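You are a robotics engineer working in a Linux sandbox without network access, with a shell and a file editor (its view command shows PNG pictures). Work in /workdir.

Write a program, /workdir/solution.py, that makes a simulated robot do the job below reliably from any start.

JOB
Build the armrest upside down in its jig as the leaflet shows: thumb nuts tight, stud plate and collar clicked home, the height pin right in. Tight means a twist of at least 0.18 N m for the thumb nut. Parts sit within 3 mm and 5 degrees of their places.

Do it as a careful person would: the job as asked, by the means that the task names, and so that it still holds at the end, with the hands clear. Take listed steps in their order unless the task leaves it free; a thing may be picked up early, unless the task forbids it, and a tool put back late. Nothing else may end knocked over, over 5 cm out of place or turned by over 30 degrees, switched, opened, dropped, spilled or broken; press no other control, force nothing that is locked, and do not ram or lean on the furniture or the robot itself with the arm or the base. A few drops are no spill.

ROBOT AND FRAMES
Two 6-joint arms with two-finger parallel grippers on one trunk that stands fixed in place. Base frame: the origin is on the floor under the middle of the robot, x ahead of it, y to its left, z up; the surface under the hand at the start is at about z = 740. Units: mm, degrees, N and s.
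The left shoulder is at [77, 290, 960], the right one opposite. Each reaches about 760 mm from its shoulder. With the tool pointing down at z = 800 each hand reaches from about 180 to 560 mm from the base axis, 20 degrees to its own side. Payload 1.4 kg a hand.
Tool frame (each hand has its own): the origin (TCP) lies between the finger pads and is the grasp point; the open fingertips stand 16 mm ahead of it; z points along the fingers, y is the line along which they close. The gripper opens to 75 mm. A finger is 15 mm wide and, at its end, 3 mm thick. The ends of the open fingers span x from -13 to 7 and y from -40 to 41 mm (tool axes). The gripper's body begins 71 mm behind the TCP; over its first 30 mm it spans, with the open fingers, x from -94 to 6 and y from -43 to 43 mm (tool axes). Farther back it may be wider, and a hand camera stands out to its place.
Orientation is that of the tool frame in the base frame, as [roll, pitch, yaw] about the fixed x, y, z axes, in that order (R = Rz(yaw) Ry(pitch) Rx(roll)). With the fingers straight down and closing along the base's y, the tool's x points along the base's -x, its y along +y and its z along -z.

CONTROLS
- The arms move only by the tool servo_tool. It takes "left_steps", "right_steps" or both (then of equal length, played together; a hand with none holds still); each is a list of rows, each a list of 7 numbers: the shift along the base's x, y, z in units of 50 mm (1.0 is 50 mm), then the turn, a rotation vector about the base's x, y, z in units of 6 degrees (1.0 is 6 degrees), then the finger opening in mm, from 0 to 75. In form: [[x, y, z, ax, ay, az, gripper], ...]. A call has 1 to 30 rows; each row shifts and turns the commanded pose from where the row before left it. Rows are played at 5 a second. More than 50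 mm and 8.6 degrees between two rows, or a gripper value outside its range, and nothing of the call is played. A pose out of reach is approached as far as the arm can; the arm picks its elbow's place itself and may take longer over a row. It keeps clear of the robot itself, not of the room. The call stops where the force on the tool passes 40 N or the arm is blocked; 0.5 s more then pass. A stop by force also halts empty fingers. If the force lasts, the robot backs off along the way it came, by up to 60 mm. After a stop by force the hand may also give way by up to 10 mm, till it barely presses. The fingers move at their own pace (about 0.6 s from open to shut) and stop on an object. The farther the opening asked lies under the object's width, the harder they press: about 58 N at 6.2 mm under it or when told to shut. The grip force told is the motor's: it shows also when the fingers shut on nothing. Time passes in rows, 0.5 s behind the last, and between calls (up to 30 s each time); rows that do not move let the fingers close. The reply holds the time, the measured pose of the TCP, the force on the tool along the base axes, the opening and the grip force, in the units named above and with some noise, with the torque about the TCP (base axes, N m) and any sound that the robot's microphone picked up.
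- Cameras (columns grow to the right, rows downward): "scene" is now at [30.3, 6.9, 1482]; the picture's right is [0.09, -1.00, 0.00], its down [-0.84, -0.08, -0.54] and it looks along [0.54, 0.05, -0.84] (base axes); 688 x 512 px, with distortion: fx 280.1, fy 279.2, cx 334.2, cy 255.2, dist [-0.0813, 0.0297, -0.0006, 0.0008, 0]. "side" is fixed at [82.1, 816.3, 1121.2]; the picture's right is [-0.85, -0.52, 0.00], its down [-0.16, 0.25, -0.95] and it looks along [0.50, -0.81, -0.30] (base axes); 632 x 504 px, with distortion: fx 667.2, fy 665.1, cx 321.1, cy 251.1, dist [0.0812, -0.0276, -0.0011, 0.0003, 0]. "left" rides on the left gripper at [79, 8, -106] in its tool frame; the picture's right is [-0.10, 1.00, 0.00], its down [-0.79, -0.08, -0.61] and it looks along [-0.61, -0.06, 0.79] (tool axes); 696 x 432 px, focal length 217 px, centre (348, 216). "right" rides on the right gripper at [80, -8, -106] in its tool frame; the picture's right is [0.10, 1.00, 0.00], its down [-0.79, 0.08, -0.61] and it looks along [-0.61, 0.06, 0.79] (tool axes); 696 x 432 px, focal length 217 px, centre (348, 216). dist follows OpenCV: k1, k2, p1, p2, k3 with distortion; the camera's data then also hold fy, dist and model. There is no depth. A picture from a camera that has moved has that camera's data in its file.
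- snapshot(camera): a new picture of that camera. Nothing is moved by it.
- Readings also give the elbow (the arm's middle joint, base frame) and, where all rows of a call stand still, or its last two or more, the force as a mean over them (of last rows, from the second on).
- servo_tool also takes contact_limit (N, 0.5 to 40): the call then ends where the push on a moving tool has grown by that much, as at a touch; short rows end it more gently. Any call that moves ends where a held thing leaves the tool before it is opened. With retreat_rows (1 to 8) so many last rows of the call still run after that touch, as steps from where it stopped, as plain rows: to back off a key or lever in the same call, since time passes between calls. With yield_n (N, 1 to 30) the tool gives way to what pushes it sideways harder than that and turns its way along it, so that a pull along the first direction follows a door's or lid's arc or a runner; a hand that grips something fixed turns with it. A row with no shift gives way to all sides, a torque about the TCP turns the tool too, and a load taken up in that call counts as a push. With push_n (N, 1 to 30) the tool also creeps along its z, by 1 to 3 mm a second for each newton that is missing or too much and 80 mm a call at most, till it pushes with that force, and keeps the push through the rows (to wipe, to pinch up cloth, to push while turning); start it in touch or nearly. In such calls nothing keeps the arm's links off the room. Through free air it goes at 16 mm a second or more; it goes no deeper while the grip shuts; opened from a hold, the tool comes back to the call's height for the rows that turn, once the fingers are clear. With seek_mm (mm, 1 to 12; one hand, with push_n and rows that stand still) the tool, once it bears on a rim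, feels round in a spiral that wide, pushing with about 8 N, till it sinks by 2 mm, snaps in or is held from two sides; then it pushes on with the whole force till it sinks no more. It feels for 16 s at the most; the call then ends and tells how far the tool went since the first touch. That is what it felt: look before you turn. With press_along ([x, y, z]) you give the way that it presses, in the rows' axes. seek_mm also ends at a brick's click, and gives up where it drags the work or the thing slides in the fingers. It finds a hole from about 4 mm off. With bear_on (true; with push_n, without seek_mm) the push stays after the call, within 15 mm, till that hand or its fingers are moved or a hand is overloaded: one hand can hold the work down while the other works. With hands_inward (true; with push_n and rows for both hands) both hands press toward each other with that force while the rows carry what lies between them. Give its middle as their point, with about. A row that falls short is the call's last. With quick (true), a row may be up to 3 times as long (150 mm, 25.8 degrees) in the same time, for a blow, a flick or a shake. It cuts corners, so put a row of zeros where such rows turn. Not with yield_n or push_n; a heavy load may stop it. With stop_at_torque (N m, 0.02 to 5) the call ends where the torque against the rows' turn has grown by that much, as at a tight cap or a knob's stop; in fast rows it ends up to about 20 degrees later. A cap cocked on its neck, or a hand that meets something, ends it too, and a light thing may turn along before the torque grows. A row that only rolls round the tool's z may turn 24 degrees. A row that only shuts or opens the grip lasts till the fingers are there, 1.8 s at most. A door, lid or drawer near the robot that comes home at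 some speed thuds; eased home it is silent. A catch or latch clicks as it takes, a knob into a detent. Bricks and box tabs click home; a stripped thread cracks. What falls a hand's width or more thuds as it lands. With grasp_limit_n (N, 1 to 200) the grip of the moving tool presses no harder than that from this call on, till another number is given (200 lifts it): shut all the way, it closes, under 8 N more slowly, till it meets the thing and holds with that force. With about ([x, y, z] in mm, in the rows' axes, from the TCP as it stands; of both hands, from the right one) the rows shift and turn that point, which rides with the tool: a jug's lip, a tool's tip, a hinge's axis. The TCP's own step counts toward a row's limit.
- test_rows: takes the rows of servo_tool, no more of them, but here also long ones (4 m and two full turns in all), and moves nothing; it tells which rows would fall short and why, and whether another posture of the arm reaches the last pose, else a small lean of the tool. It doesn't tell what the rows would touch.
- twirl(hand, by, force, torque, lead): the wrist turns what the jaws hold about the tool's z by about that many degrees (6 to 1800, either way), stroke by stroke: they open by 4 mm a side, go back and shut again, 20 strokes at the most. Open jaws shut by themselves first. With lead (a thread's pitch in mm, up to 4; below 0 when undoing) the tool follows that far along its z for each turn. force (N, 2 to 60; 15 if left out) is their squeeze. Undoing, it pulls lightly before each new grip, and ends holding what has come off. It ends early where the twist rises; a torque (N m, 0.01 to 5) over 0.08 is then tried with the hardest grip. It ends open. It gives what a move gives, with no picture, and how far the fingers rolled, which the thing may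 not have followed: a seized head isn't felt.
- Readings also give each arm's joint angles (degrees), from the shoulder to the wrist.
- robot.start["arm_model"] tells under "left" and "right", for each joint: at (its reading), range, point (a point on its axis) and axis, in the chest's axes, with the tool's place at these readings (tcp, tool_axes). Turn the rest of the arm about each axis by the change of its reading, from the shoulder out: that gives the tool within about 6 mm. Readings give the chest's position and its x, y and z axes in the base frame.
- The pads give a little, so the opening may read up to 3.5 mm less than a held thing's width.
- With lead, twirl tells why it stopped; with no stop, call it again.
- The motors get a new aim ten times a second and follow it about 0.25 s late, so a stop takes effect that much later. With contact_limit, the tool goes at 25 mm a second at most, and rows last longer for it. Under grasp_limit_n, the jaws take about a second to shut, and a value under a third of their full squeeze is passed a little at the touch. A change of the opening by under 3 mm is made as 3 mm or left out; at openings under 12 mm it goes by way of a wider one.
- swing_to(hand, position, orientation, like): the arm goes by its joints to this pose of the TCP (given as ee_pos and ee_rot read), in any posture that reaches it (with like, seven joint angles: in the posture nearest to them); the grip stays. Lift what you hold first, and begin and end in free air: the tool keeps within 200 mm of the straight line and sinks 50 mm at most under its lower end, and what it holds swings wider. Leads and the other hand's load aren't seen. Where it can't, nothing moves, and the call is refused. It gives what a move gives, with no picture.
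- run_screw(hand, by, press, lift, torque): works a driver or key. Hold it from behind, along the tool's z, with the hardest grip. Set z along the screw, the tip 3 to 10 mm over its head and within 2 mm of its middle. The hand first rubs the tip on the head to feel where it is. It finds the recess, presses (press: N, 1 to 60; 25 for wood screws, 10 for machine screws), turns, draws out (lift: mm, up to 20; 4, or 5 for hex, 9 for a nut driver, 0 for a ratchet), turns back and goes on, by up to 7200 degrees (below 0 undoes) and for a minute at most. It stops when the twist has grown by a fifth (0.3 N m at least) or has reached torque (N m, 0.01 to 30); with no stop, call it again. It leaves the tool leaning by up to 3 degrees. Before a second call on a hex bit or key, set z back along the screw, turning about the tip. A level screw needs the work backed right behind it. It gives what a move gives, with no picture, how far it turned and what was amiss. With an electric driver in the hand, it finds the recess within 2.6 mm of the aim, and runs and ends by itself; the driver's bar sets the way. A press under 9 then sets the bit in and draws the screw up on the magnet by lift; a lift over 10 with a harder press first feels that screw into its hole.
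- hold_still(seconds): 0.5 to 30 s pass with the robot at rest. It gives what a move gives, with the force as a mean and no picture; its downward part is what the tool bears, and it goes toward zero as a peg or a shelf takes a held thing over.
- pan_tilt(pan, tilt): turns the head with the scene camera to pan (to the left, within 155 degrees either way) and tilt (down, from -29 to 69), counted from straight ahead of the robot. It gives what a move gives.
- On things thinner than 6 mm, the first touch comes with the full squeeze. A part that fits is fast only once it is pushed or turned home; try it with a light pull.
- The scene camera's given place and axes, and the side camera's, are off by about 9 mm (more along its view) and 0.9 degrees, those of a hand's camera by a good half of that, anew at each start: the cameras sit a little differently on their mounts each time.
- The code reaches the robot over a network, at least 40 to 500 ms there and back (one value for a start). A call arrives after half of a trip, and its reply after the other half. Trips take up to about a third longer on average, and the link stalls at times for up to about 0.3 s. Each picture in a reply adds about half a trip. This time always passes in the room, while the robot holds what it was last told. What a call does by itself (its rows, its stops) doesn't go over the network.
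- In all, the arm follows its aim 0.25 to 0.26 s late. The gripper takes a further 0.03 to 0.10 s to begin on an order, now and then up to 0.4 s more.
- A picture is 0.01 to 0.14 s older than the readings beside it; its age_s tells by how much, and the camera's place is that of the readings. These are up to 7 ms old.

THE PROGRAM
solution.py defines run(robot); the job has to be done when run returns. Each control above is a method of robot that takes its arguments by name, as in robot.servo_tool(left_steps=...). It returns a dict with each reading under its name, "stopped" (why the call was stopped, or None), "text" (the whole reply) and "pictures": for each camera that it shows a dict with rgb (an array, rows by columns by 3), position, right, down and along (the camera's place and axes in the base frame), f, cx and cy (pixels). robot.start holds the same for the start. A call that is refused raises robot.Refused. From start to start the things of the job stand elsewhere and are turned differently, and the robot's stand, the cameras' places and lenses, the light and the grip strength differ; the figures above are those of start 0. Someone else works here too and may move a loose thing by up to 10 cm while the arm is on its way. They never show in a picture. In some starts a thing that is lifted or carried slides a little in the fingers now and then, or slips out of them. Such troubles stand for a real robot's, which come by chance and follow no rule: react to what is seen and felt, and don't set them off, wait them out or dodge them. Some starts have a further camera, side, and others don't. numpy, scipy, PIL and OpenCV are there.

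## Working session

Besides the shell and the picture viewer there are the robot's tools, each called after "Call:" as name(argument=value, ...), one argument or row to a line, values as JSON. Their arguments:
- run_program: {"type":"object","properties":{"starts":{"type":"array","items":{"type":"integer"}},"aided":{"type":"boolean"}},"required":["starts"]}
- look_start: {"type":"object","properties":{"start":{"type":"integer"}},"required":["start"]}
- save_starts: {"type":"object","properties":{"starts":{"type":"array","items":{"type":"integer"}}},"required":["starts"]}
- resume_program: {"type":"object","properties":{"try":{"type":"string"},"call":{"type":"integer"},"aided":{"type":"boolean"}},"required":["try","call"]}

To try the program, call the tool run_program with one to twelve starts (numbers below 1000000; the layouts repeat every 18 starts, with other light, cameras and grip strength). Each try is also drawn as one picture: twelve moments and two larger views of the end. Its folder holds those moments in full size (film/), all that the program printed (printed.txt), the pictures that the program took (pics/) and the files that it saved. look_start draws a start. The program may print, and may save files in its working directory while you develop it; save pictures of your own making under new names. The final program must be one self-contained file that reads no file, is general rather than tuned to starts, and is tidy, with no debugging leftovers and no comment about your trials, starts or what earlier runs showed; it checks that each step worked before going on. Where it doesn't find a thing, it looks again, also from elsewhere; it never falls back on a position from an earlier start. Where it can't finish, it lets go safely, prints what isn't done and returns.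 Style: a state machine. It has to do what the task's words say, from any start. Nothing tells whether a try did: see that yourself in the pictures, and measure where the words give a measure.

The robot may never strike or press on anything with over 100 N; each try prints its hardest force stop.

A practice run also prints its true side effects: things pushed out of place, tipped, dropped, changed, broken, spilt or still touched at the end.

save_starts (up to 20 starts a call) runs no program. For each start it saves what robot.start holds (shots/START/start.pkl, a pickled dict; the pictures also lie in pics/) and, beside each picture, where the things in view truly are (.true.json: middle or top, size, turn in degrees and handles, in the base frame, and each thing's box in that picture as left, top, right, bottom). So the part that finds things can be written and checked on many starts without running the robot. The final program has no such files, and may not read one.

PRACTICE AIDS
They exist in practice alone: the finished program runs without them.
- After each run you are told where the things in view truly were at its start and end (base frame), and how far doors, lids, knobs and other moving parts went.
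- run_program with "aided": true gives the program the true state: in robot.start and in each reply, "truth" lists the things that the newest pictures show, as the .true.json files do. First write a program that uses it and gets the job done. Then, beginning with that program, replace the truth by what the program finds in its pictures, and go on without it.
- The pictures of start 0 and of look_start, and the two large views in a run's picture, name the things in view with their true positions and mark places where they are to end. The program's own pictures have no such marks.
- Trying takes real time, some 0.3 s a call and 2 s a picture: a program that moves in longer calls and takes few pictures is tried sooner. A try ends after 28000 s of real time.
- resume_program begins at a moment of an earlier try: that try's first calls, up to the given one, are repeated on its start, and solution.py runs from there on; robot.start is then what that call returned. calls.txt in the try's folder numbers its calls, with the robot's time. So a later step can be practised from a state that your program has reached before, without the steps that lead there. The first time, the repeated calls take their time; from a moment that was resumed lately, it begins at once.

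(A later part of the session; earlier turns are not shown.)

```bash
cd /workdir && sed -n 300,580p src/75_skills.py
```

```text
        steer(arm, lambda: along(self.way, -25, self.tool), [], 5.0, 1)
        check_around(arm)
        steer(arm, lambda: along(self.way, -4, self.tool), [], 1.5, 2, -self.way)
        return arm

    def end(self):
        self.arm.line(along(self.way, -22, self.arm.pose), pace=5)
        self.arm.grip(30)
        return self.arm


def poke(arms, part, way, newtons, travel):
    """Pushes a part down with a force, or sideways by a distance, since the armrest tips easily; gives the arm."""
    touch = Touch(arms, part, carry(part.pose, part.kind.presses), way, way * travel)
    arm = touch.begin()
    if way[2] < -0.5:
        arm.press(way, min(newtons, 6), 1.6 + travel / 12)
        arm.press(way, newtons, 2.6)
        arm.press(way, 1, 1.2)
    else:
        arm.nudge(way, 4 + min(travel, 7) + 2.5)
    return touch.end()


def pulls(arm, part, least):
    """Level shifts that bring a part nearer to an arm without meeting anything, the most helpful first."""
    toward = unit((carry(arm.world.base, [arm_base(arm.side)])[0] - part.middle) * [1, 1, 0])
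    bodies = [body for body in arm.world.obstacles([part]) if body is not arm.world.rests]
    load, distances, shifts = Probe.of_shape(part.kind.shape), np.arange(5, 66, 5), []
    for way in rot(Z, [0, 20, -20, 40, -40]) @ toward:
        free = load.clearance(along(way, distances + 6, along(Z, 3, part.pose)), bodies, 2) > 0.5
        shifts.append(way * 5 * np.argmin(np.r_[free, False]))
    return sorted((pull for pull in shifts if pull @ toward > least), key=lambda pull: -pull @ toward)


def drag(touch, pull):
    """Draws a part along the bench under the fingertips."""
    arm, part = touch.begin(), touch.part
    newtons = 3 + 2 * part.kind.weight
    arm.press(-Z, newtons, 1.8)
    count = int(np.linalg.norm(pull) / 4)
    step = np.r_[arm.world.base[:3, :3].T @ pull, 0, 0, 0] / count
    arm.play(np.tile(step, (count, 1)), push_n=newtons, press_along=[0, 0, -1])
    arm.press(-Z, 1, 1.2)
    part.lose(*(part.kind.levelled(pose) for pose in along(pull, np.linspace(0.5, 1.1, 7), part.pose)))
    return touch.end()


def back_out(arm, seat):
    """Draws the held part off its seat."""
    arm.line(along(seat.out, seat.travel + 10 - seat.lack(arm.pose @ arm.hold.pose), arm.pose), pace=5)


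class Insertion:
    """Brings the held part to its seat and works it in."""

    GENTLE = 5.0  # N
    TRIES, SECOND_LOOKS, SEEKS = 10, (0, 2, 5, 8), (4, 7, 9)

    def __init__(self, arm, seat, release):
        self.arm, self.seat = arm, seat
        self.short = seat.lack(release)
        self.turn = inv(seat.pose) @ along(seat.out, -self.short, release)
        self.depth = min(seat.travel - max(self.short, seat.snap), 6)
        self.seen, self.hold = None, arm.hold.pose

    def goal(self, height, aside=(0, 0, 0)):
        return lambda: shift(*aside) @ along(self.seat.out, height, self.seat.pose @ self.turn) @ inv(self.arm.hold.pose)

    def lack(self):
        """How far the part still has to go, by a new picture; a push on the column may have rocked the armrest."""
        arm, seat = self.arm, self.seat
        rocking = seat.guides if seat.on_column else []
        resting = [(part.node, part.node.pose, part.node.cov) for part in rocking]
        for part in rocking:
            part.node.cov = spread((0.4, 0.8, 0.8), (4, 0.3, 0.3))
        arm.look(rocking, pressed=True)
        follow_hold(arm)
        self.seen = arm.view.chain[0].pose @ arm.hold.pose
        for node, pose, cov in resting:
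            log('rock', to_twist(inv(pose) @ node.pose))
            self.seen = pose @ inv(node.pose) @ self.seen
            node.pose, node.cov = pose, cov
        log('lack', to_twist(inv(seat.pose) @ seat.kind.twin(self.seen, seat.pose)), true_of(seat.kind.name))
        return seat.lack(self.seen)

    def in_line(self):
        """Whether the last picture shows the part square over its seat."""
        return self.seat.holds(self.seen, self.seat.travel)

    def approach(self):
        ahead = self.goal(self.seat.travel + 12)
        self.arm.travel(self.arm.aim(ahead())[1])
        steer(self.arm, ahead, self.seat.guides, 5.0, 1)

    def make_room(self):
        """Shoves the liner that is already in up to its own end of the column."""
        travel, wall = self.seat.travel, self.seat.pose[:3, 0]
        steer(self.arm, self.goal(travel + 4, 5 * wall), self.seat.guides, 1.5, 2)
        for height, aside in ((travel - 5, 5), (travel - 5, -3), (travel - 4, 1), (travel + 6, 1)):
            self.arm.line(self.goal(height, aside * wall)(), pace=2.5)

    def work_in(self):
        """Sets the part on its seat, each time where the opening is then likeliest to be; tells whether it went in."""
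        arm, seat = self.arm, self.seat
        spots = grid(*2 * [np.arange(-5.2, 5.3, 0.4)], 0) @ turn_onto(Z, seat.out).T
        close = np.exp(-0.5 * np.sum((spots[:, None] - spots) ** 2, 2) / 0.9 ** 2)
        odds = prior = sum(share * np.exp(-0.5 * np.sum(spots ** 2, 1) / width ** 2) for share, width in ((1, 1.3), (0.12, 3)))
        spots = spots + seat.roomy * seat.pose[:3, 0]
        for attempt in range(self.TRIES):
            if attempt in self.SECOND_LOOKS and self.check_hold() > 1.2:
                odds = prior
            if seat.kind is LINER and not seat.roomy and attempt % 4 == 0:
                self.make_room()
            spot = np.argmax(close @ odds)
            hover = self.goal(seat.travel + 3.5, spots[spot])
            arm.land(hover(), seat.out)
            steer(arm, hover, seat.guides, 0.9, 1 if attempt else 3, seat.out)
            arm.land(hover(), seat.out, beyond=3.5 + max(self.depth, 5))
            may_seek = seat.kind is not PIN and attempt in self.SEEKS
            if (self.feed() or may_seek and self.seek() and self.feed()) and self.sink():
                return True
            odds = odds * (1 - 0.8 * close[spot])
            back_out(arm, seat)
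            self.check_shift()
        return False

    def check_hold(self):
        """Looks at the hold with both cameras; gives the millimetres by which it was mistaken."""
        before = self.arm.hold.pose
        second_look(self.arm)
        self.check_shift()
        return apart(before, self.arm.hold.pose)[0]

    def check_shift(self):
        """Calls for a new plan if the hand would now have to stand much otherwise than was planned."""
        distance, angle = apart(inv(self.hold), inv(self.seat.kind.twin(self.arm.hold.pose, self.hold)))
        if distance > 5 or angle > 6:
            raise Shifted(f"the {self.seat.kind.name} has shifted in the fingers")

    def seek(self):
        """Lets the arm feel round for the opening; tells whether the part sank."""
        return "sank" in (self.arm.press(-self.seat.out, 8, 1, seek_mm=4) or "")

    def feed(self):
        """Moves the part past each edge on which it may catch; tells whether it followed."""
        lack, edges = self.lack(), self.seat.edges
        for before, edge in zip(edges[:1] + edges, edges):
            if edge < before and self.short <= edge - self.depth and lack > edge - self.depth:
                self.arm.nudge(-self.seat.out, before - edge)
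                lack = self.lack()
            if self.short <= edge - self.depth and lack > edge - self.depth / 2 or not self.in_line():
                return False
        return True

    def sink(self):
        """Brings the part the rest of the way; tells whether it is far enough in to be let go."""
        arm, seat = self.arm, self.seat
        if seat.kind is PIN:
            arm.nudge(-seat.out, max(seat.lack(self.seen) - self.short, 0) + 2 * (self.short < 1))
            return self.lack() < self.short + 5
        if seat.kind is NUT:
            arm.press(-Z, self.GENTLE, 1.4)
            Strokes(arm, seat, inv(arm.hold.pose), arm.held).begin_thread(self.turn)
        elif self.short > seat.snap or seat.kind is LINER:
            arm.line(self.goal(self.short, -0.5 * seat.roomy * seat.pose[:3, 0])(), pace=4, contact_limit=18)
            return self.lack() < max(self.short + 4, seat.travel / 3)
        else:
            arm.press(-Z, self.GENTLE, 1.4 + seat.travel / 14)
        lack = self.lack()
        if lack > max(self.short, seat.snap) + 2.5 and self.in_line():
            arm.press(-Z, 2.5 * self.GENTLE, 2.4)
            lack = self.lack()
        arm.press(-Z, 1, 1.6)
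        return lack < max(self.short + 2.5, seat.travel / 3, seat.snap + 2)


class Strokes:
    """Turns a nut on its stud by circling it with the hand, as far at a time as there is room."""

    OPENING, STEP, PITCH = 35.0, 5.0, 1.0
    TIGHT, AMPLE = 0.24, 0.38  # N m; both lie above what is asked, because the motors tell the torque only roughly

    def __init__(self, arm, seat, grasp, part):
        self.arm, self.seat, self.grasp, self.part = arm, seat, grasp, part
        self.lack = seat.shorts[0]
        spins = np.arange(0, 360, self.STEP)
        tools = np.array([along(Z, lack, seat.pose) @ frame(rot(Z, spins)) @ grasp for lack in (0, self.lack)]).reshape(-1, 4, 4)
        joints, room = arm.reaches(tools)
        some = np.flatnonzero((room > 8) & (np.abs(joints[:, 4]) < 72))
        free = np.zeros(len(tools), bool)
        free[some] = ((Probe.of_hand(arm.side, self.OPENING).clearance(tools[some], arm.world.obstacles([part]), 5) > 3.5)
                      & (arm.link_room(joints[some], 5, alone=True) > 3.5))
        self.free = free.reshape(2, -1).all(0)
        runs = [0]
        for free in np.tile(self.free, 2):
            runs.append((runs[-1] + 1) * free)
        self.first, self.span = self.STEP * (np.argmax(runs) - 1), self.STEP * (min(max(runs), 23) - 1)

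    @classmethod
    def longest(cls, arms, seat, part):
        grasps = [frame(DOWN @ rot(Y, lean), (0, 0, height)) @ shift(z=5 - TIP) for lean in range(-60, 31, 10) for height in (18, 20.5)]
        return max((cls(arm, seat, grasp, part) for arm in arms for grasp in grasps),
                   key=lambda strokes: strokes.span - angle_between(strokes.grasp[:3, 2], -Z) / 2 - 2 * strokes.grasp[2, 3])

    def nut(self, spin):
        return along(Z, self.lack, self.seat.pose) @ frame(rot(Z, spin))

    def tool(self, spin):
        return self.nut(spin) @ self.grasp

    def turn(self, start, end, pace, still=0, **options):
        """Circles from one spin to another by so many degrees a row; tells why it was stopped, if it was."""
        spins = start + (end - start) * eased(int(abs(end - start) / pace) + 3)
        return self.arm.play(np.vstack([steps_between(self.arm.aim(self.tool(spins))[0]), np.zeros((still, 6))]), **options)

    def twist(self):
        """The torque about the stud that the last reading tells."""
        arm = self.arm
        lever = (arm.read - inv(arm.world.base) @ self.nut(0))[:3, 3] / 1000
        return arm.reply[arm.side + "_torque"][2] + np.cross(lever, arm.reply[arm.side + "_contact_force"])[2]

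    def begin_thread(self, turn):
        """Gives the nut its first turn, so that it stays on the stud."""
        spin = np.degrees(np.arctan2(turn[1, 0], turn[0, 0]))
        ahead = self.free[(round(spin / self.STEP) - np.arange(1, 13)) % len(self.free)]
        self.turn(spin, spin - self.STEP * max(np.argmin(np.r_[ahead, False]), 1), 5, push_n=4, press_along=[0, 0, -1], stop_at_torque=0.4)

    def measure(self):
        """Sees how far the nut still stands over its place."""
        self.part.put(self.nut(0), upright_spread(self.seat.pose, 0.4, 0.7, 0.3, 1))
        view = self.arm.look([self.part] + self.seat.guides)
        if view and shows_there(view, self.part) is False:
            raise Missing(self.part)
        self.lack = self.seat.lack(self.part.pose)
        log('nut at', round(self.lack, 2), self.arm.pose[:3, 3] - self.tool(self.first)[:3, 3], true_of('thumb nut'))

    def stroke(self, idle=(0,), shut=True, enough=np.inf):
        """One stroke, in as many pieces as idle twists are given, and back; gives the twist beyond them after each piece."""
        arm, twists = self.arm, []
        start, options = arm.pose, {"push_n": 3, "press_along": [0, 0, -1], "stop_at_torque": 0.9} if shut else {}
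        if shut:
            arm.grip(0)
            if not 20 < arm.gap < 29:
                arm.grip(self.OPENING)
                raise Missing(self.part)
        spins = np.linspace(self.first, self.first - self.span, len(idle) + 1)
        for spin, end, friction in zip(spins, spins[1:], idle):
            stopped = self.turn(spin, end, 8, still=5, **options)
            twists.append(1.0 if stopped and "torque" in stopped else self.twist() - friction)
            if stopped or len(twists) > 1 and np.mean(twists[-2:]) > enough:
                break
        turned = -to_twist(arm.pose @ inv(start))[5]
        log('stroke', stopped, turned, np.array(twists))
        arm.grip(self.OPENING)
        self.lack -= shut * turned / 360 * self.PITCH
        arm.line(self.tool(self.first - turned))
        self.turn(self.first - turned, self.first, 8)
        arm.arrive(self.tool(self.first), 1.2, 2)
        self.measure()
        arm.arrive(self.tool(self.first), 1.5, 2)
        return twists

    def tighten(self):
        """Runs the nut down, then turns it on bit by bit until it takes an ample twist."""
        self.lack = self.seat.lack(self.part.pose)
        self.part.put(self.nut(0), upright_spread(self.seat.pose, 0.4, 0.7, 0.3, 1))
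        reach_for(self.arm, self.part, self.tool(self.first), self.OPENING)
        for _ in range(int((self.lack / self.PITCH + 2) * 360 / self.span)):
            if self.lack < 0.9 or self.stroke()[0] > self.TIGHT and self.lack < 2:
                break
        if self.lack > 2:
            raise Trouble("the thumb nut does not run down")
        idle, twists = self.stroke(np.zeros(int(self.span / 30) + 2), shut=False), [0]
        for _ in range(int(1000 / self.span)):
            twists += self.stroke(np.clip(idle, 0, None), enough=self.AMPLE)
            if np.mean(twists[-2:]) > self.AMPLE:
                break
        if np.mean(twists[-2:]) < self.TIGHT:
            raise Trouble("the thumb nut does not come tight")
        return np.mean(twists[-2:])
```

```bash
cd /workdir && cat src/50_arm.py
```

```text
# ---------------------------------------------------------------- one arm with its camera

class Trouble(Exception):
    """Something went otherwise than planned; the step is to be looked at anew."""


class Missing(Trouble):
    """A part is not where it was thought to be."""

    def __init__(self, part):
        super().__init__(f"the {part.kind.name} is not where it was")
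        self.part = part


class Dropped(Trouble):
    """The held part has left the fingers."""

    def __init__(self, arm):
        super().__init__(f"the {arm.held.kind.name} has slipped out of the fingers")
        arm.held.body = None
        arm.held.lose(*(arm.pose @ inv(arm.read) @ straight(arm.before, arm.read, np.linspace(1, 0, 5)) @ arm.hold.pose))
        arm.held = arm.hold = None


class Stopped(Trouble):
    """A hand has met something on its way."""


class Shifted(Trouble):
    """The held part sits otherwise in the fingers than the plan took it to."""


class Calibration:
    """Learns from pictures of the bench how the true pose of a tool differs from its reading."""

    SWAYS = [(30.0, np.inf, 1.2, 0.25), (8.0, 4.0, 0.5, 0.12)]  # reach in joint degrees and in pictures, mm, degrees
    JITTER = spread(0.2, 0.05)
    PLAY = np.array([0.14, 0.05, 0.03, 0.03, 0.02, 0.02])

    def __init__(self, side):
        self.side = side
        self.joints, self.rows, self.misses, self.noises, self.times = [], [], [], [], []
        self.weights = np.zeros(self.features(np.zeros(6), np.zeros(6)).shape[1])
        self.count = 0

    def features(self, joints, slack):
        """Twists of the tool for one standard deviation of each cause: the stand, zero points, flex, play, mount."""
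        pose, slopes = tool_pose(self.side, joints), joint_slopes(self.side, joints)
        back = np.swapaxes(pose[..., :3, :3], -1, -2)
        axes = np.broadcast_to(np.eye(3), back.shape)
        load = np.einsum("...k,...kj->...j", pose[..., 2, :3], slopes[..., :3, :]) / [9, 8, 6, 4, 3, 3]
        return np.concatenate([
            np.concatenate([back, 0 * back], -2) * [9, 9, 3],
            twist_of_turns(pose, np.array([500, 0, TABLE_HEIGHT]), axes) * [0.2, 0.2, 1.0],
            slopes * [0.6, 1.3, 1.3, 2.3, 1.5, 2.5],
            slopes * load[..., None, :] * 0.8,
            slopes * slack[..., None, :] * 0.05,
            np.broadcast_to(np.sqrt(spread(1.0, 0.35)), slopes.shape)], -1)

    def sway(self, joints, time):
        """Covariance of the unexplained rest with that of each sample (..., samples, 6)."""
        far = np.sum(((joints[..., None, :] - np.array(self.joints)) * [1, 1, 1, 0.7, 0.7, 0.4]) ** 2, -1)
        age = np.abs(np.asarray(time)[..., None] - np.array(self.times))
        return sum(np.exp(-0.5 * far / reach ** 2 - age / memory)[..., None] * np.diag(spread(mm, degrees))
                   for reach, memory, mm, degrees in self.SWAYS)

    def play(self, joints, slack):
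        return (joint_slopes(self.side, joints) @ (slack * self.PLAY)[..., None])[..., 0]

    def learn(self, joints, slack, miss, noise):
        samples = self.joints, self.rows, self.misses, self.noises, self.times
        new = joints, self.features(joints, slack), miss - self.play(joints, slack), noise + self.JITTER, self.count
        for kept, value in zip(samples, new):
            kept.append(value)
            if len(kept) > 70:
                del kept[12]
        self.count += 1
        n, rows = len(self.joints), np.vstack(self.rows)
        cov = np.einsum("ijk,kl->ikjl", self.sway(np.array(self.joints), self.times), np.eye(6))
        cov[np.arange(n), :, np.arange(n)] += self.noises
        self.info = np.linalg.inv(cov.reshape(6 * n, 6 * n) + rows @ rows.T)
        self.pulls = (self.info @ np.concatenate(self.misses)).reshape(n, 6)
        self.weights = rows.T @ self.pulls.ravel()

    def miss(self, joints, slack):
        """The twist from the read pose to the true one."""
        miss = self.features(joints, slack) @ self.weights + self.play(joints, slack)
        return miss + np.sum(self.sway(joints, self.count - 0.5) * self.pulls, -2) if self.joints else miss

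    def doubt(self, joints, slack):
        row = self.features(joints, slack)
        cov = row @ row.T + self.JITTER + sum(spread(mm, degrees) for _, _, mm, degrees in self.SWAYS)
        if self.joints:
            shared = row @ np.vstack(self.rows).T + np.hstack([np.diag(s) for s in self.sway(joints, self.count - 0.5)])
            cov = cov - shared @ self.info @ shared.T
        return cov


def steps_between(poses):
    """Shifts and turns (base axes) that lead from each pose to the next."""
    turns = Rotation.from_matrix(poses[1:, :3, :3] @ np.swapaxes(poses[:-1, :3, :3], 1, 2))
    return np.c_[np.diff(poses[:, :3, 3], axis=0), turns.as_rotvec(degrees=True)]


def straight(start, end, shares):
    """Poses along the straight way between two poses."""
    return start @ from_twist(np.asarray(shares)[:, None] * to_twist(inv(start) @ end))


def eased(count):
    """Shares of a way for so many rows, with a gentle start and end."""
    weights = np.minimum(np.minimum(np.arange(1, count + 1), np.arange(count, 0, -1)), 2.5)
    return np.r_[0, np.cumsum(weights)] / weights.sum()


class Arm:
    """Moves one arm to true poses in the bench frame, and looks with its camera."""

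    HOME = {"left": np.array([25, -5, 112, 73, 0, 0.0]), "right": np.array([-5, -15, 115, 73, 0, 0.0])}
    MARGIN = 11.0
    RUN_UP = np.array([0.6, 0.8, 1.0, 1.0, 1.0, 1.5])  # degrees that take up the friction and play of each joint

    def __init__(self, robot, side):
        self.robot, self.side = robot, side
        self.world = self.other = None
        self.calibration = Calibration(side)
        self.dice = np.random.default_rng(1)
        self.mount = self.held = self.hold = self.shown = self.emphasis = self.view = None
        self.order, self.pinch, self.clicks = 75.0, 0.0, 0
        self.slack, self.joints = np.zeros(6), joints_of(side, robot.start)
        self.note(robot.start)
        self.before = self.read

    # ------------------------------------------------ readings

    def note(self, reply):
        self.reply = reply
        self.gap = reply[self.side + "_finger_gap"]
        self.read = pose_of(self.side, reply)
        self.note_joints(solve_joints(self.side, self.read)[0])

    def listen(self, reply):
        """Counts the parts that are heard to click home, less those heard to pop out again."""
        sounds = reply["text"].partition("heard:")[2].partition("\n")[0]
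        self.clicks += sounds.count("snap") + sounds.count("click") - sounds.count("pop")

    def note_joints(self, joints):
        """The links lag behind the motors by the play of the gears."""
        self.slack = np.clip(self.slack - (joints - self.joints) / 0.15, -1, 1)
        self.joints = joints

    @property
    def pose(self):
        return self.world.base @ self.read @ from_twist(self.calibration.miss(self.joints, self.slack))

    def pose_at(self, joints):
        return self.world.base @ tool_pose(self.side, joints) @ from_twist(self.calibration.miss(joints, 0 * joints))

    def aim(self, poses):
        """The readings at which the tool is truly at these poses, their joints, and the room to the limits."""
        wanted = inv(self.world.base) @ poses
        joints, room = solve_joints(self.side, wanted)
        for _ in range(2):
            read = wanted @ inv(from_twist(self.calibration.miss(joints, 0 * joints)))
            joints, room = solve_joints(self.side, read)
        return read, joints, room

    def roughly(self, poses):
        """The readings for many poses, with only the arm's usual miss allowed for."""
        usual = np.array([-SIDES[self.side] * 10, 45, 70, 50, 0, 0.0])
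        read = tool_pose(self.side, usual)
        return along(read[:3, :3] @ self.calibration.miss(usual, 0 * usual)[:3], -1, inv(self.world.base) @ poses)

    def reaches(self, poses):
        """Joints and room for many poses; those far out of reach are not worked out exactly."""
        joints, room = solve_joints(self.side, inv(self.world.base) @ poses)
        close = np.flatnonzero(room > -22)
        for first in range(0, len(close), 1000):
            some = close[first:first + 1000]
            _, joints[some], room[some] = self.aim(poses[some])
        return joints, room

    # ------------------------------------------------ room to move

    def balls(self, joints):
        centres, radii = link_balls(self.side, joints)
        hand = carry(tool_pose(self.side, joints), [(-44, 0, -110), (-40, 0, -55), (-5, 0, -10), (80, 0, -115)])
        return carry(self.world.base, np.concatenate([centres, hand], -2)), np.r_[radii, 55, 70, 50, 35]

    def link_room(self, joints, limit=20.0, alone=False):
        """How far the links keep from the bench and the other arm, and the hand from its own arm."""
        centres, radii = self.balls(joints)
        room = np.full(len(joints), float(limit))
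        for body in self.world.obstacles(but=[self.held]):
            height = body.shape.height(carry(inv(body.pose), centres[:, 2:-4]), 70 + limit) - radii[2:-4]
            room = np.minimum(room, height.min(1))
        others, other_radii = self.other.balls(self.HOME[self.other.side] if alone else self.other.joints)
        between = np.linalg.norm(centres[:, :, None] - others, axis=3) - radii[:, None] - other_radii
        own = np.linalg.norm(centres[:, -4:, None] - centres[:, None, :8], axis=3) - radii[-4:, None] - radii[:8]
        return np.minimum(room, np.minimum(between.min((1, 2)) - 10, own.min((1, 2))))

    def free_room(self, joints, limit=20.0):
        """How far arm, hand and load keep from everything at these joints."""
        poses, bodies = self.pose_at(joints), self.world.obstacles(but=[self.held])
        room = np.minimum(self.link_room(joints, limit),
                          Probe.of_hand(self.side, self.gap).clearance(poses, bodies, limit))
        if self.held:
            load = Probe.of_shape(self.held.kind.shape, self.hold.pose)
            centres, radii = self.balls(joints)
            own = load.height(carry(inv(poses), centres[:, :11]), 70 + limit) - radii[:11]
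            room = np.minimum(room, np.minimum(load.clearance(poses, bodies, limit), own.min(1)))
        return room

    def sweep(self, start, end):
        """About how many millimetres the hand and its load move between two sets of joints."""
        return np.linalg.norm((end - start) * [8, 8, 7, 4.5, 3.5, 2.5], axis=-1)

    def route(self, goal):
        """Joints through which the arm gets to a goal without coming near anything."""
        start = self.joints
        ends = np.minimum(self.free_room(np.array([start, goal])), self.MARGIN) - 0.5

        def free(a, b):
            joints = np.linspace(a, b, int(self.sweep(a, b) / 12) + 2)
            need = np.minimum(ends[0] + 0.08 * self.sweep(start, joints), ends[1] + 0.08 * self.sweep(goal, joints))
            need = np.minimum(need, self.MARGIN)
            return all((self.free_room(joints[k::3], self.MARGIN) >= need[k::3]).all() for k in range(min(3, len(joints))))

        if free(start, goal):
            return [goal]
        trees = [[start]], [[goal]]
        for attempt in range(50):
            share = np.clip(self.dice.uniform(-0.3, 1.3, (12, 1)), 0, 1)
            vias = start + share * (goal - start) + self.dice.uniform(0.3, 1.6, (12, 1)) * [0, -8, 0, 4, 0, 0]
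            vias += self.dice.normal(size=(12, 6)) * [5, 8, 10, 10, 10, 15] * self.dice.uniform(0, 0.6 + attempt / 10, (12, 1))
            vias = np.clip(vias, JOINT_RANGE[:, 0] + [6, 6, 28, 3, 12, 3], JOINT_RANGE[:, 1] - [6, 6, 15, 3, 12, 3])
            vias = vias[self.free_room(vias) > self.MARGIN + 3]
            for via in sorted(vias, key=lambda via: self.sweep(start, via) + self.sweep(via, goal))[:4]:
                joined = []
                for tree in trees:
                    nearest = min(tree, key=lambda way: self.sweep(way[-1], via))
                    way = next((way + [via] for way in (tree[0], nearest)[:len(tree)] if free(way[-1], via)), None)
                    if way:
                        tree.append(way)
                        joined.append(way)
                if len(joined) == 2:
                    return joined[0][1:] + joined[1][-2::-1]
        raise Trouble(f"the {self.side} arm finds no free way")

    # ------------------------------------------------ moves

    def play(self, steps, **options):
        """Plays shifts and turns (base axes, mm and degrees); tells why they were stopped, if they were."""
        rows = np.c_[np.asarray(steps, float) / [50, 50, 50, 6, 6, 6], np.full(len(steps), self.order)].tolist()
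        for first in range(0, len(rows), 30):
            self.before = self.read
            self.note(self.robot.servo_tool(**{self.side + "_steps": rows[first:first + 30]}, **options))
            self.listen(self.reply)
            if self.held and self.order == 0 and self.gap < 0.5 * self.pinch:
                raise Dropped(self)
            if self.reply["stopped"]:
                break
        return self.reply["stopped"]

    def press(self, way, newtons, seconds, **options):
        """Creeps in a direction of the bench frame until the tool pushes with a force."""
        way = self.world.base[:3, :3].T @ way
        return self.play(np.zeros((int(5 * seconds), 6)), push_n=newtons, press_along=way.tolist(), **options)

    def nudge(self, way, distance, pace=2.5):
        """Shifts the aim of the motors in a direction of the bench frame, wherever the tool is held up."""
        count = int(distance / pace) + 1
        self.play(np.outer(np.r_[np.ones(count), 0], np.r_[self.world.base[:3, :3].T @ way, 0, 0, 0]) * distance / count)

    def swing(self, way):
        """Moves through some sets of joints."""
        corners = np.array([self.joints] + list(way))
        lengths = np.r_[0, np.cumsum(self.sweep(corners[:-1], corners[1:]) + 1e-6)]
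        most = np.array([36, 8.0] if self.held is None else [28, 7.0])
        for count in range(1, 400):
            joints = np.array([np.interp(eased(count) * lengths[-1], lengths, column) for column in corners.T]).T
            steps = steps_between(tool_pose(self.side, joints))
            if (np.linalg.norm(steps.reshape(-1, 2, 3), axis=2) < most).all():
                break
        slack = self.slack
        stopped = self.play(steps)
        if stopped:
            raise Stopped(f"the {self.side} arm was stopped on its way: {stopped}")
        reached = self.joints
        self.slack, self.joints = slack, joints[0]
        for passed in joints[1:]:
            self.note_joints(passed)
        self.joints = reached
        if apart(self.read, tool_pose(self.side, corners[-1]))[0] > 25:
            raise Trouble(f"the {self.side} arm fell short")

    def travel(self, goal):
        self.swing(self.route(goal))

    def go_home(self):
        if self.sweep(self.joints, self.HOME[self.side]) > 40:
            self.travel(self.HOME[self.side])

    def line(self, pose, pace=15.0, gain=1.0, **options):
        """Moves straight to a true pose, by at most so many millimetres a row."""
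        read = self.reading_for(pose)
        distance, angle = apart(self.read, read)
        count = int(max(distance / pace, angle / min(pace / 2, 6))) + 1
        return self.play(steps_between(straight(self.read, read, gain * eased(count + (count > 2)))), **options)

    def land(self, pose, out, beyond=0.0):
        """Comes to a pose from a little way out, each joint from one side, so that friction and play act alike each time."""
        wanted, top = self.aim(along(out, np.array([0.0, 10]), pose))[1]
        sides = np.where(top - wanted < -0.1, -1, 1)
        tops = top + np.outer([1, 0.5, 0], sides * np.maximum(self.RUN_UP - np.abs(top - wanted), 0))
        room = self.free_room(tops, 3)
        top = tops[np.argmax(room >= room[2] - 0.5)]
        read, way = self.reading_for(pose, sides), self.world.base[:3, :3].T @ out
        miss = read[:3, 3] - self.read[:3, 3]
        chance = np.clip(0.4 * (miss - way * (miss @ way)), -0.4, 0.4) + way * np.clip(0.6 * miss @ way, -1, 1)
        read = along(chance, -1, read)
        peak = tool_pose(self.side, top + solve_joints(self.side, read)[0] - wanted)
        rising = straight(self.read, peak, eased(int(max(np.divide(apart(self.read, peak), (14, 5)))) + 1))
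        heights = np.r_[np.linspace(7.5, -beyond, 4 + int(beyond / 2.5)), -beyond]
        falling = straight(peak, along(way, heights[0], read), np.arange(4) / 4)
        stopped = self.play(steps_between(np.concatenate([rising, falling, along(way, heights, read)])))
        if stopped:
            raise Stopped(f"the {self.side} hand was stopped: {stopped}")
        self.slack = np.clip(self.slack + (top - wanted) / 0.15, -1, 1)

    def reading_for(self, pose, slack=None):
        """The reading at which the tool is truly at a pose, come to straight from here or with the play given."""
        wanted, joints, play = inv(self.world.base) @ pose, self.joints, self.slack
        for _ in range(3):
            read = wanted @ inv(from_twist(self.calibration.miss(joints, play)))
            joints, room = solve_joints(self.side, read)
            play = np.clip(self.slack - (joints - self.joints) / 0.15, -1, 1) if slack is None else slack
        if room < -3:
            raise Trouble(f"the {self.side} arm does not reach that far")
        return read

    def arrive(self, pose, within=1.5, tries=4, pace=15.0):
        """Moves straight to a pose and makes up for what friction and sag hold back."""
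        for attempt in range(tries):
            distance, angle = apart(self.pose, pose)
            if max(distance, 1.5 * angle) < within:
                break
            stopped = self.line(pose, pace, gain=1.0 if distance > 3 else 0.75)
            if stopped:
                raise Stopped(f"the {self.side} hand was stopped: {stopped}")

    def grip(self, opening, **options):
        self.order = float(np.clip(opening, 0, 75))
        self.play(np.zeros((1, 6)), **options)

    # ------------------------------------------------ the camera

    def snapshot(self):
        reply = self.robot.snapshot(camera=self.side)
        self.listen(reply)
        return reply["pictures"][self.side]

    def hand_bodies(self, tool, trust=0.0):
        return ([Body(FINGERS[sign], [tool, Node(shift(y=sign * self.gap / 2))], trust, 0.9 * (trust == 0)) for sign in (1, -1)]
                + [Body(PALM_SHAPE, [tool], 0, 1)])

    def find_mount(self):
        """Finds from the fingers' outlines where the camera truly sits on the hand."""
        tool, views = Node(np.eye(4)), []
        mount = Node(None, spread(4.5, 0.3))
        for opening in (30, 75):
            self.grip(opening)
            self.play(np.zeros((2, 6)))
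            picture = self.snapshot()
            views.append(View(picture, [tool, mount], self.hand_bodies(tool, trust=1.0)))
        mount.pose = inv(self.read) @ camera_pose(picture)
        fit = Fit(views, [mount])
        fit.capture(30)
        fit.capture(8)
        fit.settle()
        self.mount = Node(mount.pose)
        self.lens = views[0]
        return min(support([view], finger)[1] for view in views for finger in view.bodies[:2]) > 0.4

    def look(self, loose=(), pressed=False):
        """Takes a picture, places the hand and the loose parts by it, and returns it if the bench fits."""
        picture = self.snapshot()
        start, doubt = self.pose, self.calibration.doubt(self.joints, self.slack) + pressed * spread(2, 0.5)
        tool = Node(start)
        bodies = [body for body in self.world.in_sight() if not self.held or body is not self.held.body]
        view = View(picture, [tool, self.mount], bodies + self.hand_bodies(tool) + self.other.as_seen())
        if self.held:
            self.held.body = Body(self.held.kind.shape, [tool, self.hold], trust=0, blur=1)
            view.bodies.append(self.held.body)
        nodes = [part.node for part in loose]
        before = [node.pose for node in nodes]
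        for widen in (1.5, 5.0):
            tool.pose, tool.cov = start, doubt * widen ** 2
            for node, pose in zip(nodes, before):
                node.pose = pose
            fit = Fit([view], [tool] + nodes)
            Fit([view.without(loose)], [tool]).capture(int(np.clip(3.5 * np.sqrt(np.trace(tool.cov)), 6, 44)))
            for node in nodes:
                if np.trace(node.cov) > 1.5:
                    Fit([view], [node]).capture(int(np.clip(2.5 * np.sqrt(np.trace(node.cov)), 6, 30)))
            fit.settle()
            counts = np.array([support([view], body) for body in view.bodies if body.trust])
            view.quality = counts[:, 0] @ counts[:, 1] / max(counts[:, 0].sum(), 1)
            if view.quality > 0.42 and counts[:, 0].sum() > 400:
                break
        else:
            for node, pose in zip(nodes, before):
                node.pose = pose
            tool.pose, view.quality = start, 0
        self.view = view
        if not view.quality:
            return None
        for node in nodes:
            node.cov = fit.cov_of(node) + upright_spread(node.pose, 0.2, 0.02, 0.02, 0.2)
        tool.cov = fit.cov_of(tool)
        if not pressed:
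            self.calibration.learn(self.joints, self.slack, to_twist(inv(self.world.base @ self.read) @ tool.pose), tool.cov)
        return view

    def with_load(self, node):
        """The last picture with the held part at a node in the tool's frame, and that part's body."""
        view = copy.copy(self.view)
        body = Body(self.held.kind.shape, [view.chain[0], node])
        body.emphasis = self.emphasis
        view.bodies = [other for other in view.bodies if other is not self.held.body] + [body]
        return view, body

    def hold_seen(self, start, mm, degrees):
        """Where the last picture shows the held part, searched from a pose; with the edges that it lies on."""
        node = Node(start, slip_spread(start, mm, degrees))
        view, body = self.with_load(node)
        fit = Fit([view], [node])
        if mm > 1.5:
            fit.capture(int(min(4 * mm, 36)))
        fit.settle()
        return node.pose, Match(view, body, 3)

    def note_edges(self):
        """Remembers which edges of the held part the camera makes out."""
        match = Match(*self.with_load(Node(self.shown)), 3, spacing=0.01)
        share = 0.35
        if self.emphasis is None:
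            self.emphasis, share = np.full(len(self.held.kind.shape.points), 0.4), 0.9
        if len(match.index):
            votes = match.nearest(np.zeros(len(match.index)), 0.8)[1]
            self.emphasis[match.index] += share * (0.05 + votes - self.emphasis[match.index])

    def as_seen(self):
        """The hand as a thing in the way of the other camera."""
        tool = Node(self.pose)
        return self.hand_bodies(tool)[:2] + [Body(BODY_ROOM[self.side], [tool], 0, 8 if self.held else 25)]

    def shows(self, cameras, points):
        """How well cameras (n) would show points (m): pixels a millimetre, 0 behind the hand or outside."""
        mask = np.ones(self.lens.size[::-1], np.uint8)
        for body in self.hand_bodies(Node(np.eye(4))) + ([Body(self.held.kind.shape, [self.hold])] if self.held else []):
            for solid in body.shape.solids:
                corners = self.lens.pixels(carry(inv(self.mount.pose) @ body.pose, solid.points))
                cv2.fillConvexPoly(mask, cv2.convexHull(np.clip(corners, -3000, 3000).astype(np.int32)), 0)
        mask = cv2.erode(mask, np.ones((17, 17)), borderValue=0)
        seen = carry(inv(cameras), points)
        pixels = np.clip(self.lens.pixels(seen), 0, self.lens.size - 1).astype(int)
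        return mask[pixels[..., 1], pixels[..., 0]] * (seen[..., 2] > 30) * self.lens.focal[0] / np.linalg.norm(seen, axis=-1)

    def viewpoints(self, targets, distances, count=5000):
        """Random free joints from which the camera looks down on one of the targets, with the camera's poses."""
        uniform = self.dice.uniform
        ray = unit(np.c_[uniform(-0.7, 0.7, count), uniform(-0.7, -0.15, count), np.ones(count)])
        across = unit(np.cross(Y, ray))
        sight = rot(Z, uniform(0, 360, count)) @ rot(Y, 180 - np.degrees(np.arccos(uniform(0.5, 1, count))))
        turn = sight @ rot(Z, uniform(0, 360, count)) @ np.stack([across, np.cross(ray, across), ray], 1)
        cameras = frame(turn, targets[self.dice.integers(len(targets), size=count)] - sight[..., 2] * uniform(*distances, (count, 1)))
        joints, room = self.reaches(cameras @ inv(self.mount.pose))
        easy = (room > 7) & (np.abs(joints[:, 4]) < 70) & (joints[:, 2] < 155) & (joints[:, 3] > -55)
        easy = np.flatnonzero(easy)[:700]
        easy = easy[self.free_room(joints[easy], self.MARGIN + 6) > self.MARGIN + 5]
        return joints[easy], cameras[easy]

    def visit_best(self, joints, worth):
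        """Goes to the worthiest of some viewpoints that it finds a way to; tells whether there was one."""
        for k in np.argsort(-worth)[:min(5, np.sum(worth > 0))]:
            try:
                self.travel(joints[k])
                return True
            except Trouble:
                continue
        return False
```

```bash
cd /workdir && cat src/68_seats.py src/60_survey.py; cat tmp/k.sh tmp/s.sh tmp/res.sh
```

```text
# ---------------------------------------------------------------- where the parts belong

ACROSS = rot(Z, 90)


class Seat:
    """The place of one part in the armrest."""

    SLACK = np.array([1.0, 1.0, 1.0, 0.6, 0.6, 0.6])  # mm and degrees by which a seated part can lie off its place

    def __init__(self, kind, pose, mate, edges, shorts=(0,), out=Z, snap=0.0, roomy=0.0, play=2.6):
        self.kind, self.nominal, self.mate = kind, pose, mate
        self.edges, self.travel = edges, edges[0]  # mm short of its place at which the part may catch on something
        self.snap = snap  # the last mm of the way, which take a firm push
        self.entry = max(self.travel - 3, snap + 3)  # mm short of its place within which the part has gone in
        self.roomy = roomy  # mm along its own x to where it enters more easily
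        self.play = play  # mm that it may seem to lack when it is home
        self.shorts = np.array(shorts, float)  # mm short of its place at which the fingers may let go
        self.way_out = np.asarray(out, float)
        self.part = None
        self.loose = kind is NUT
        self.on_column = bool(mate) and mate.kind is COLUMN

    @property
    def drift(self):
        """How far the part that this one mates with lies off its drawn place."""
        if not self.mate or not self.mate.part:
            return np.eye(4)
        return flattened(self.mate.kind.twin(self.mate.part.pose, self.mate.nominal) @ inv(self.mate.nominal))

    @property
    def pose(self):
        return self.drift @ self.nominal

    @property
    def out(self):
        return self.drift[:3, :3] @ self.way_out

    @property
    def root(self):
        """The pad's seat: all other parts move with the pad."""
        return self.mate.root if self.mate else self

    @property
    def guides(self):
        """The seated part whose place fixes this one."""
        return [self.root.part] if self.mate else []

    def fill(self, part, views):
        """Takes a part as seated, level and at its drawn height, where the pictures show it within its play."""
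        drawn = part.node.pose = self.kind.twin(self.pose, part.pose)
        part.node.cov = upright_spread(drawn, 0.4, 0.02, 0.02, 0.5)
        Fit(views, [part.node]).settle()
        pose = drawn @ from_twist(np.clip(to_twist(inv(drawn) @ part.pose), -self.SLACK, self.SLACK))
        chain = [self.root.part.node] if self.mate else []
        chain.append(Node(inv(chain_pose(chain)) @ pose, upright_spread(pose, 0.5, 0.02, 0.02, 0.4)))
        self.part, part.body, part.seated = part, Body(self.kind.shape, chain), True

    def lack(self, pose):
        """How far the middle of a part at some pose stands short of this seat."""
        middles = carry(np.array([pose, self.pose]), [self.kind.shape.centre])[:, 0]
        return (middles[0] - middles[1]) @ self.out

    def holds(self, pose, lack, aside=5.0):
        """Whether a part at some pose is in line with this seat and lacks no more than so much."""
        inside = along(self.out, -self.lack(pose), pose)
        distance, angle = apart(self.kind.twin(inside, self.pose) @ shift(*self.kind.shape.centre), self.pose @ shift(*self.kind.shape.centre))
        return distance < aside and angle < 8 and -3.5 < self.lack(pose) < lack

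    @property
    def top(self):
        """The height at which the next part lies on this one."""
        return self.nominal[2, 3] + self.kind.shape.solids[0].points[:, 2].max()

    def ahead(self):
        """Poses from which the part is put in."""
        return along(self.out, self.travel + 12, self.pose) @ self.kind.symmetries

    def releases(self):
        """Poses at which the part may be let go, and what each costs."""
        poses = along(self.out, self.shorts, self.pose)[:, None] @ self.kind.symmetries
        return poses.reshape(-1, 4, 4), np.repeat((self.shorts - self.shorts[0]) / min(self.travel / 3, 15), len(self.kind.symmetries))


def armrest():
    """The seats in the order of the leaflet."""
    pad = Seat(PAD, frame(ACROSS, (0, 0, 12)), None, [16])
    plate = Seat(PLATE, frame(ACROSS, (0, 0, 32)), pad, [6], (0, 2), snap=2.5)
    strip = Seat(STRIP, frame(ACROSS, (0, 0, 48)), plate, [32], (0, 3, 6))
    column = Seat(COLUMN, frame(ACROSS, (0, 0, 56)), plate, [24])
    spacers = [Seat(SPACER, frame(ACROSS, (0, y, 62)), plate, [18], (0, 3, 6)) for y in (STUD, -STUD)]
    nuts = [Seat(NUT, frame(ACROSS, (0, y, 70)), plate, [10], (5.5,)) for y in (STUD, -STUD)]
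    liners = [Seat(LINER, frame(ACROSS, (0, 0.5, 121.4)), column, [30.6], (0, 4, 8), roomy=-2),
              Seat(LINER, frame(ACROSS.T, (0, -0.1, 121.4)), column, [40, 30.6], (0, 4, 8))]
    collar = Seat(COLLAR, frame(ACROSS, (0, 0, 143.3)), column, [18], snap=2.5)
    bracket = Seat(BRACKET, frame(ACROSS.T, (0, 0, 62)), column, [103.5], (0, 12, 24, 36, 48, 60))
    pin = Seat(PIN, frame(rot(Y, -90), (19.3, 0, 98)), column, [34, 26, 18, 11], (0, 5, 12), out=-X, play=1.1)
    return [pad, plate, strip, column] + spacers + nuts + liners + [collar, bracket, pin]
# ---------------------------------------------------------------- looking over the bench

def open_ground(world):
    """Spots on the table where a loose part may lie."""
    spots = grid(np.arange(-280, 231, 30), np.arange(-510, 421, 30), 15)
    return spots[world.leaflet.shape.height(carry(inv(world.leaflet.pose), spots)) > 5]


def survey(arms, spots, wanted=2.2, most=18, distances=(200, 330)):
    """Pictures that show every spot from several sides."""
    views, seen, stuck, need = [], [], [], np.full(len(spots), wanted)
    for _ in range(most):
        offers = [(0, None, None, None)]
        for arm in arms:
            if arm.held or stuck.count(arm) > 1:
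                continue
            joints, cameras = arm.viewpoints(spots[need > 0.3], distances, 4000)
            sights = unit(cameras[:, None, :3, 3] - spots)
            gain = np.clip((arm.shows(cameras, spots) - 0.45) / 0.45, 0, 1) * np.clip(sights[..., 2] / 0.6, 0, 1)
            for earlier, amount in seen:
                gain *= 1 - amount * np.clip(1 - angle_between(sights, earlier) / 35, 0, 1)
            worth = np.minimum(gain, need) @ (0.4 + need / wanted) * (1 - arm.sweep(arm.joints, joints) / 6000)
            offers.append((worth.max(initial=0), arm, joints, worth))
        best, arm, joints, worth = max(offers, key=lambda offer: offer[0])
        if best < 0.02 * len(spots):
            break
        if arm.other.sweep(arm.other.joints, arm.HOME[arm.other.side]) > 40 and arm.other.pose[1, 3] * SIDES[arm.side] > -150:
            arm.other.go_home()
        if not arm.visit_best(joints, worth):
            stuck.append(arm)
        elif view := arm.look():
            sights = unit(view.pose[:3, 3] - spots)
            gain = np.clip((arm.shows(view.pose[None], spots)[0] - 0.45) / 0.45, 0, 1) * np.clip(sights[:, 2] / 0.6, 0, 1)
            amount = gain.copy()
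            for earlier, share in seen:
                gain *= 1 - share * np.clip(1 - angle_between(sights, earlier) / 35, 0, 1)
            need = np.maximum(need - gain, 0)
            seen.append((sights, amount))
            views.append(view)
            if need.max() <= 0.3:
                break
    return views


def inspect(arm, part, earlier=(), farthest=200):
    """A close picture of one part from a broad side from which it has not been seen yet, or None."""
    shape = part.kind.shape
    points = carry(part.pose, shape.cloud[::len(shape.cloud) // 30 + 1])
    joints, cameras = arm.viewpoints(part.middle[None], (110 + shape.radius / 2, farthest + shape.radius / 2))
    spokes = points - part.middle
    breadth = np.sum(np.cross(unit(cameras[:, None, :3, 3] - part.middle), spokes) ** 2, 2) + shape.radius ** 2 / 8
    worth = np.mean(arm.shows(cameras, points) * breadth, 1) * (1 - arm.sweep(arm.joints, joints) / 4000)
    for view in earlier:
        sine = np.linalg.norm(np.cross(unit(cameras[:, :3, 3] - part.middle), unit(view.pose[:3, 3] - part.middle)), axis=1)
        worth *= np.minimum(sine / 0.8, 1)
    others = [body for body in arm.world.in_sight() + arm.other.as_seen() if body is not part.body]
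    order = np.argsort(-worth)
    worth[order[120:]] = 0
    for k in order[:120]:
        worth[k] *= 1 - hidden_by(others, points, cameras[k, :3, 3]).mean()
    return arm.look() if arm.visit_best(joints, worth) else None
#!/bin/bash
# k.sh RUN [from] [to] [pattern to drop]: log without looks/shares/plain servo lines
/workdir/tmp/l.sh $1 ${2:-0} ${3:-99999} | grep -vE "${4:-look (left|right)|shares|servo [lr] [0-9]+ \[[^]]*\] g [0-9.]+ -> .*[0-9] *$}"
#!/bin/bash
# s.sh RUN from to : only decisions
/workdir/tmp/l.sh $1 ${2:-0} ${3:-99999} | grep -E "${4:-TROUBLE|take |lay |laid|pick cost|blocker|drag|find |SLIP|confirm [a-z ]* [0-9]|FAILED|support|stopped|out of reach|touch}" | grep -v "== STATE" | cut -c1-${W:-170}
#!/bin/bash
# res.sh RUN CALL [state] : solution.py resumes from a checkpoint (full run if the robot's time is 0)
cp=$(ls /workdir/runs/$1/cp/$(printf %04d $2)_${3:-}* | head -1); echo $cp
cat > /workdir/solution.py <<F
import sys; sys.path.insert(0,'/workdir/dev')
from devrun import *
def run(robot):
    robot=begin(robot)
    if robot.t==0:
        job=Job(robot); return job.run(job.locate)
    job,state=restore(robot,'$cp'); refresh(job)
    job.run(state)
F
```

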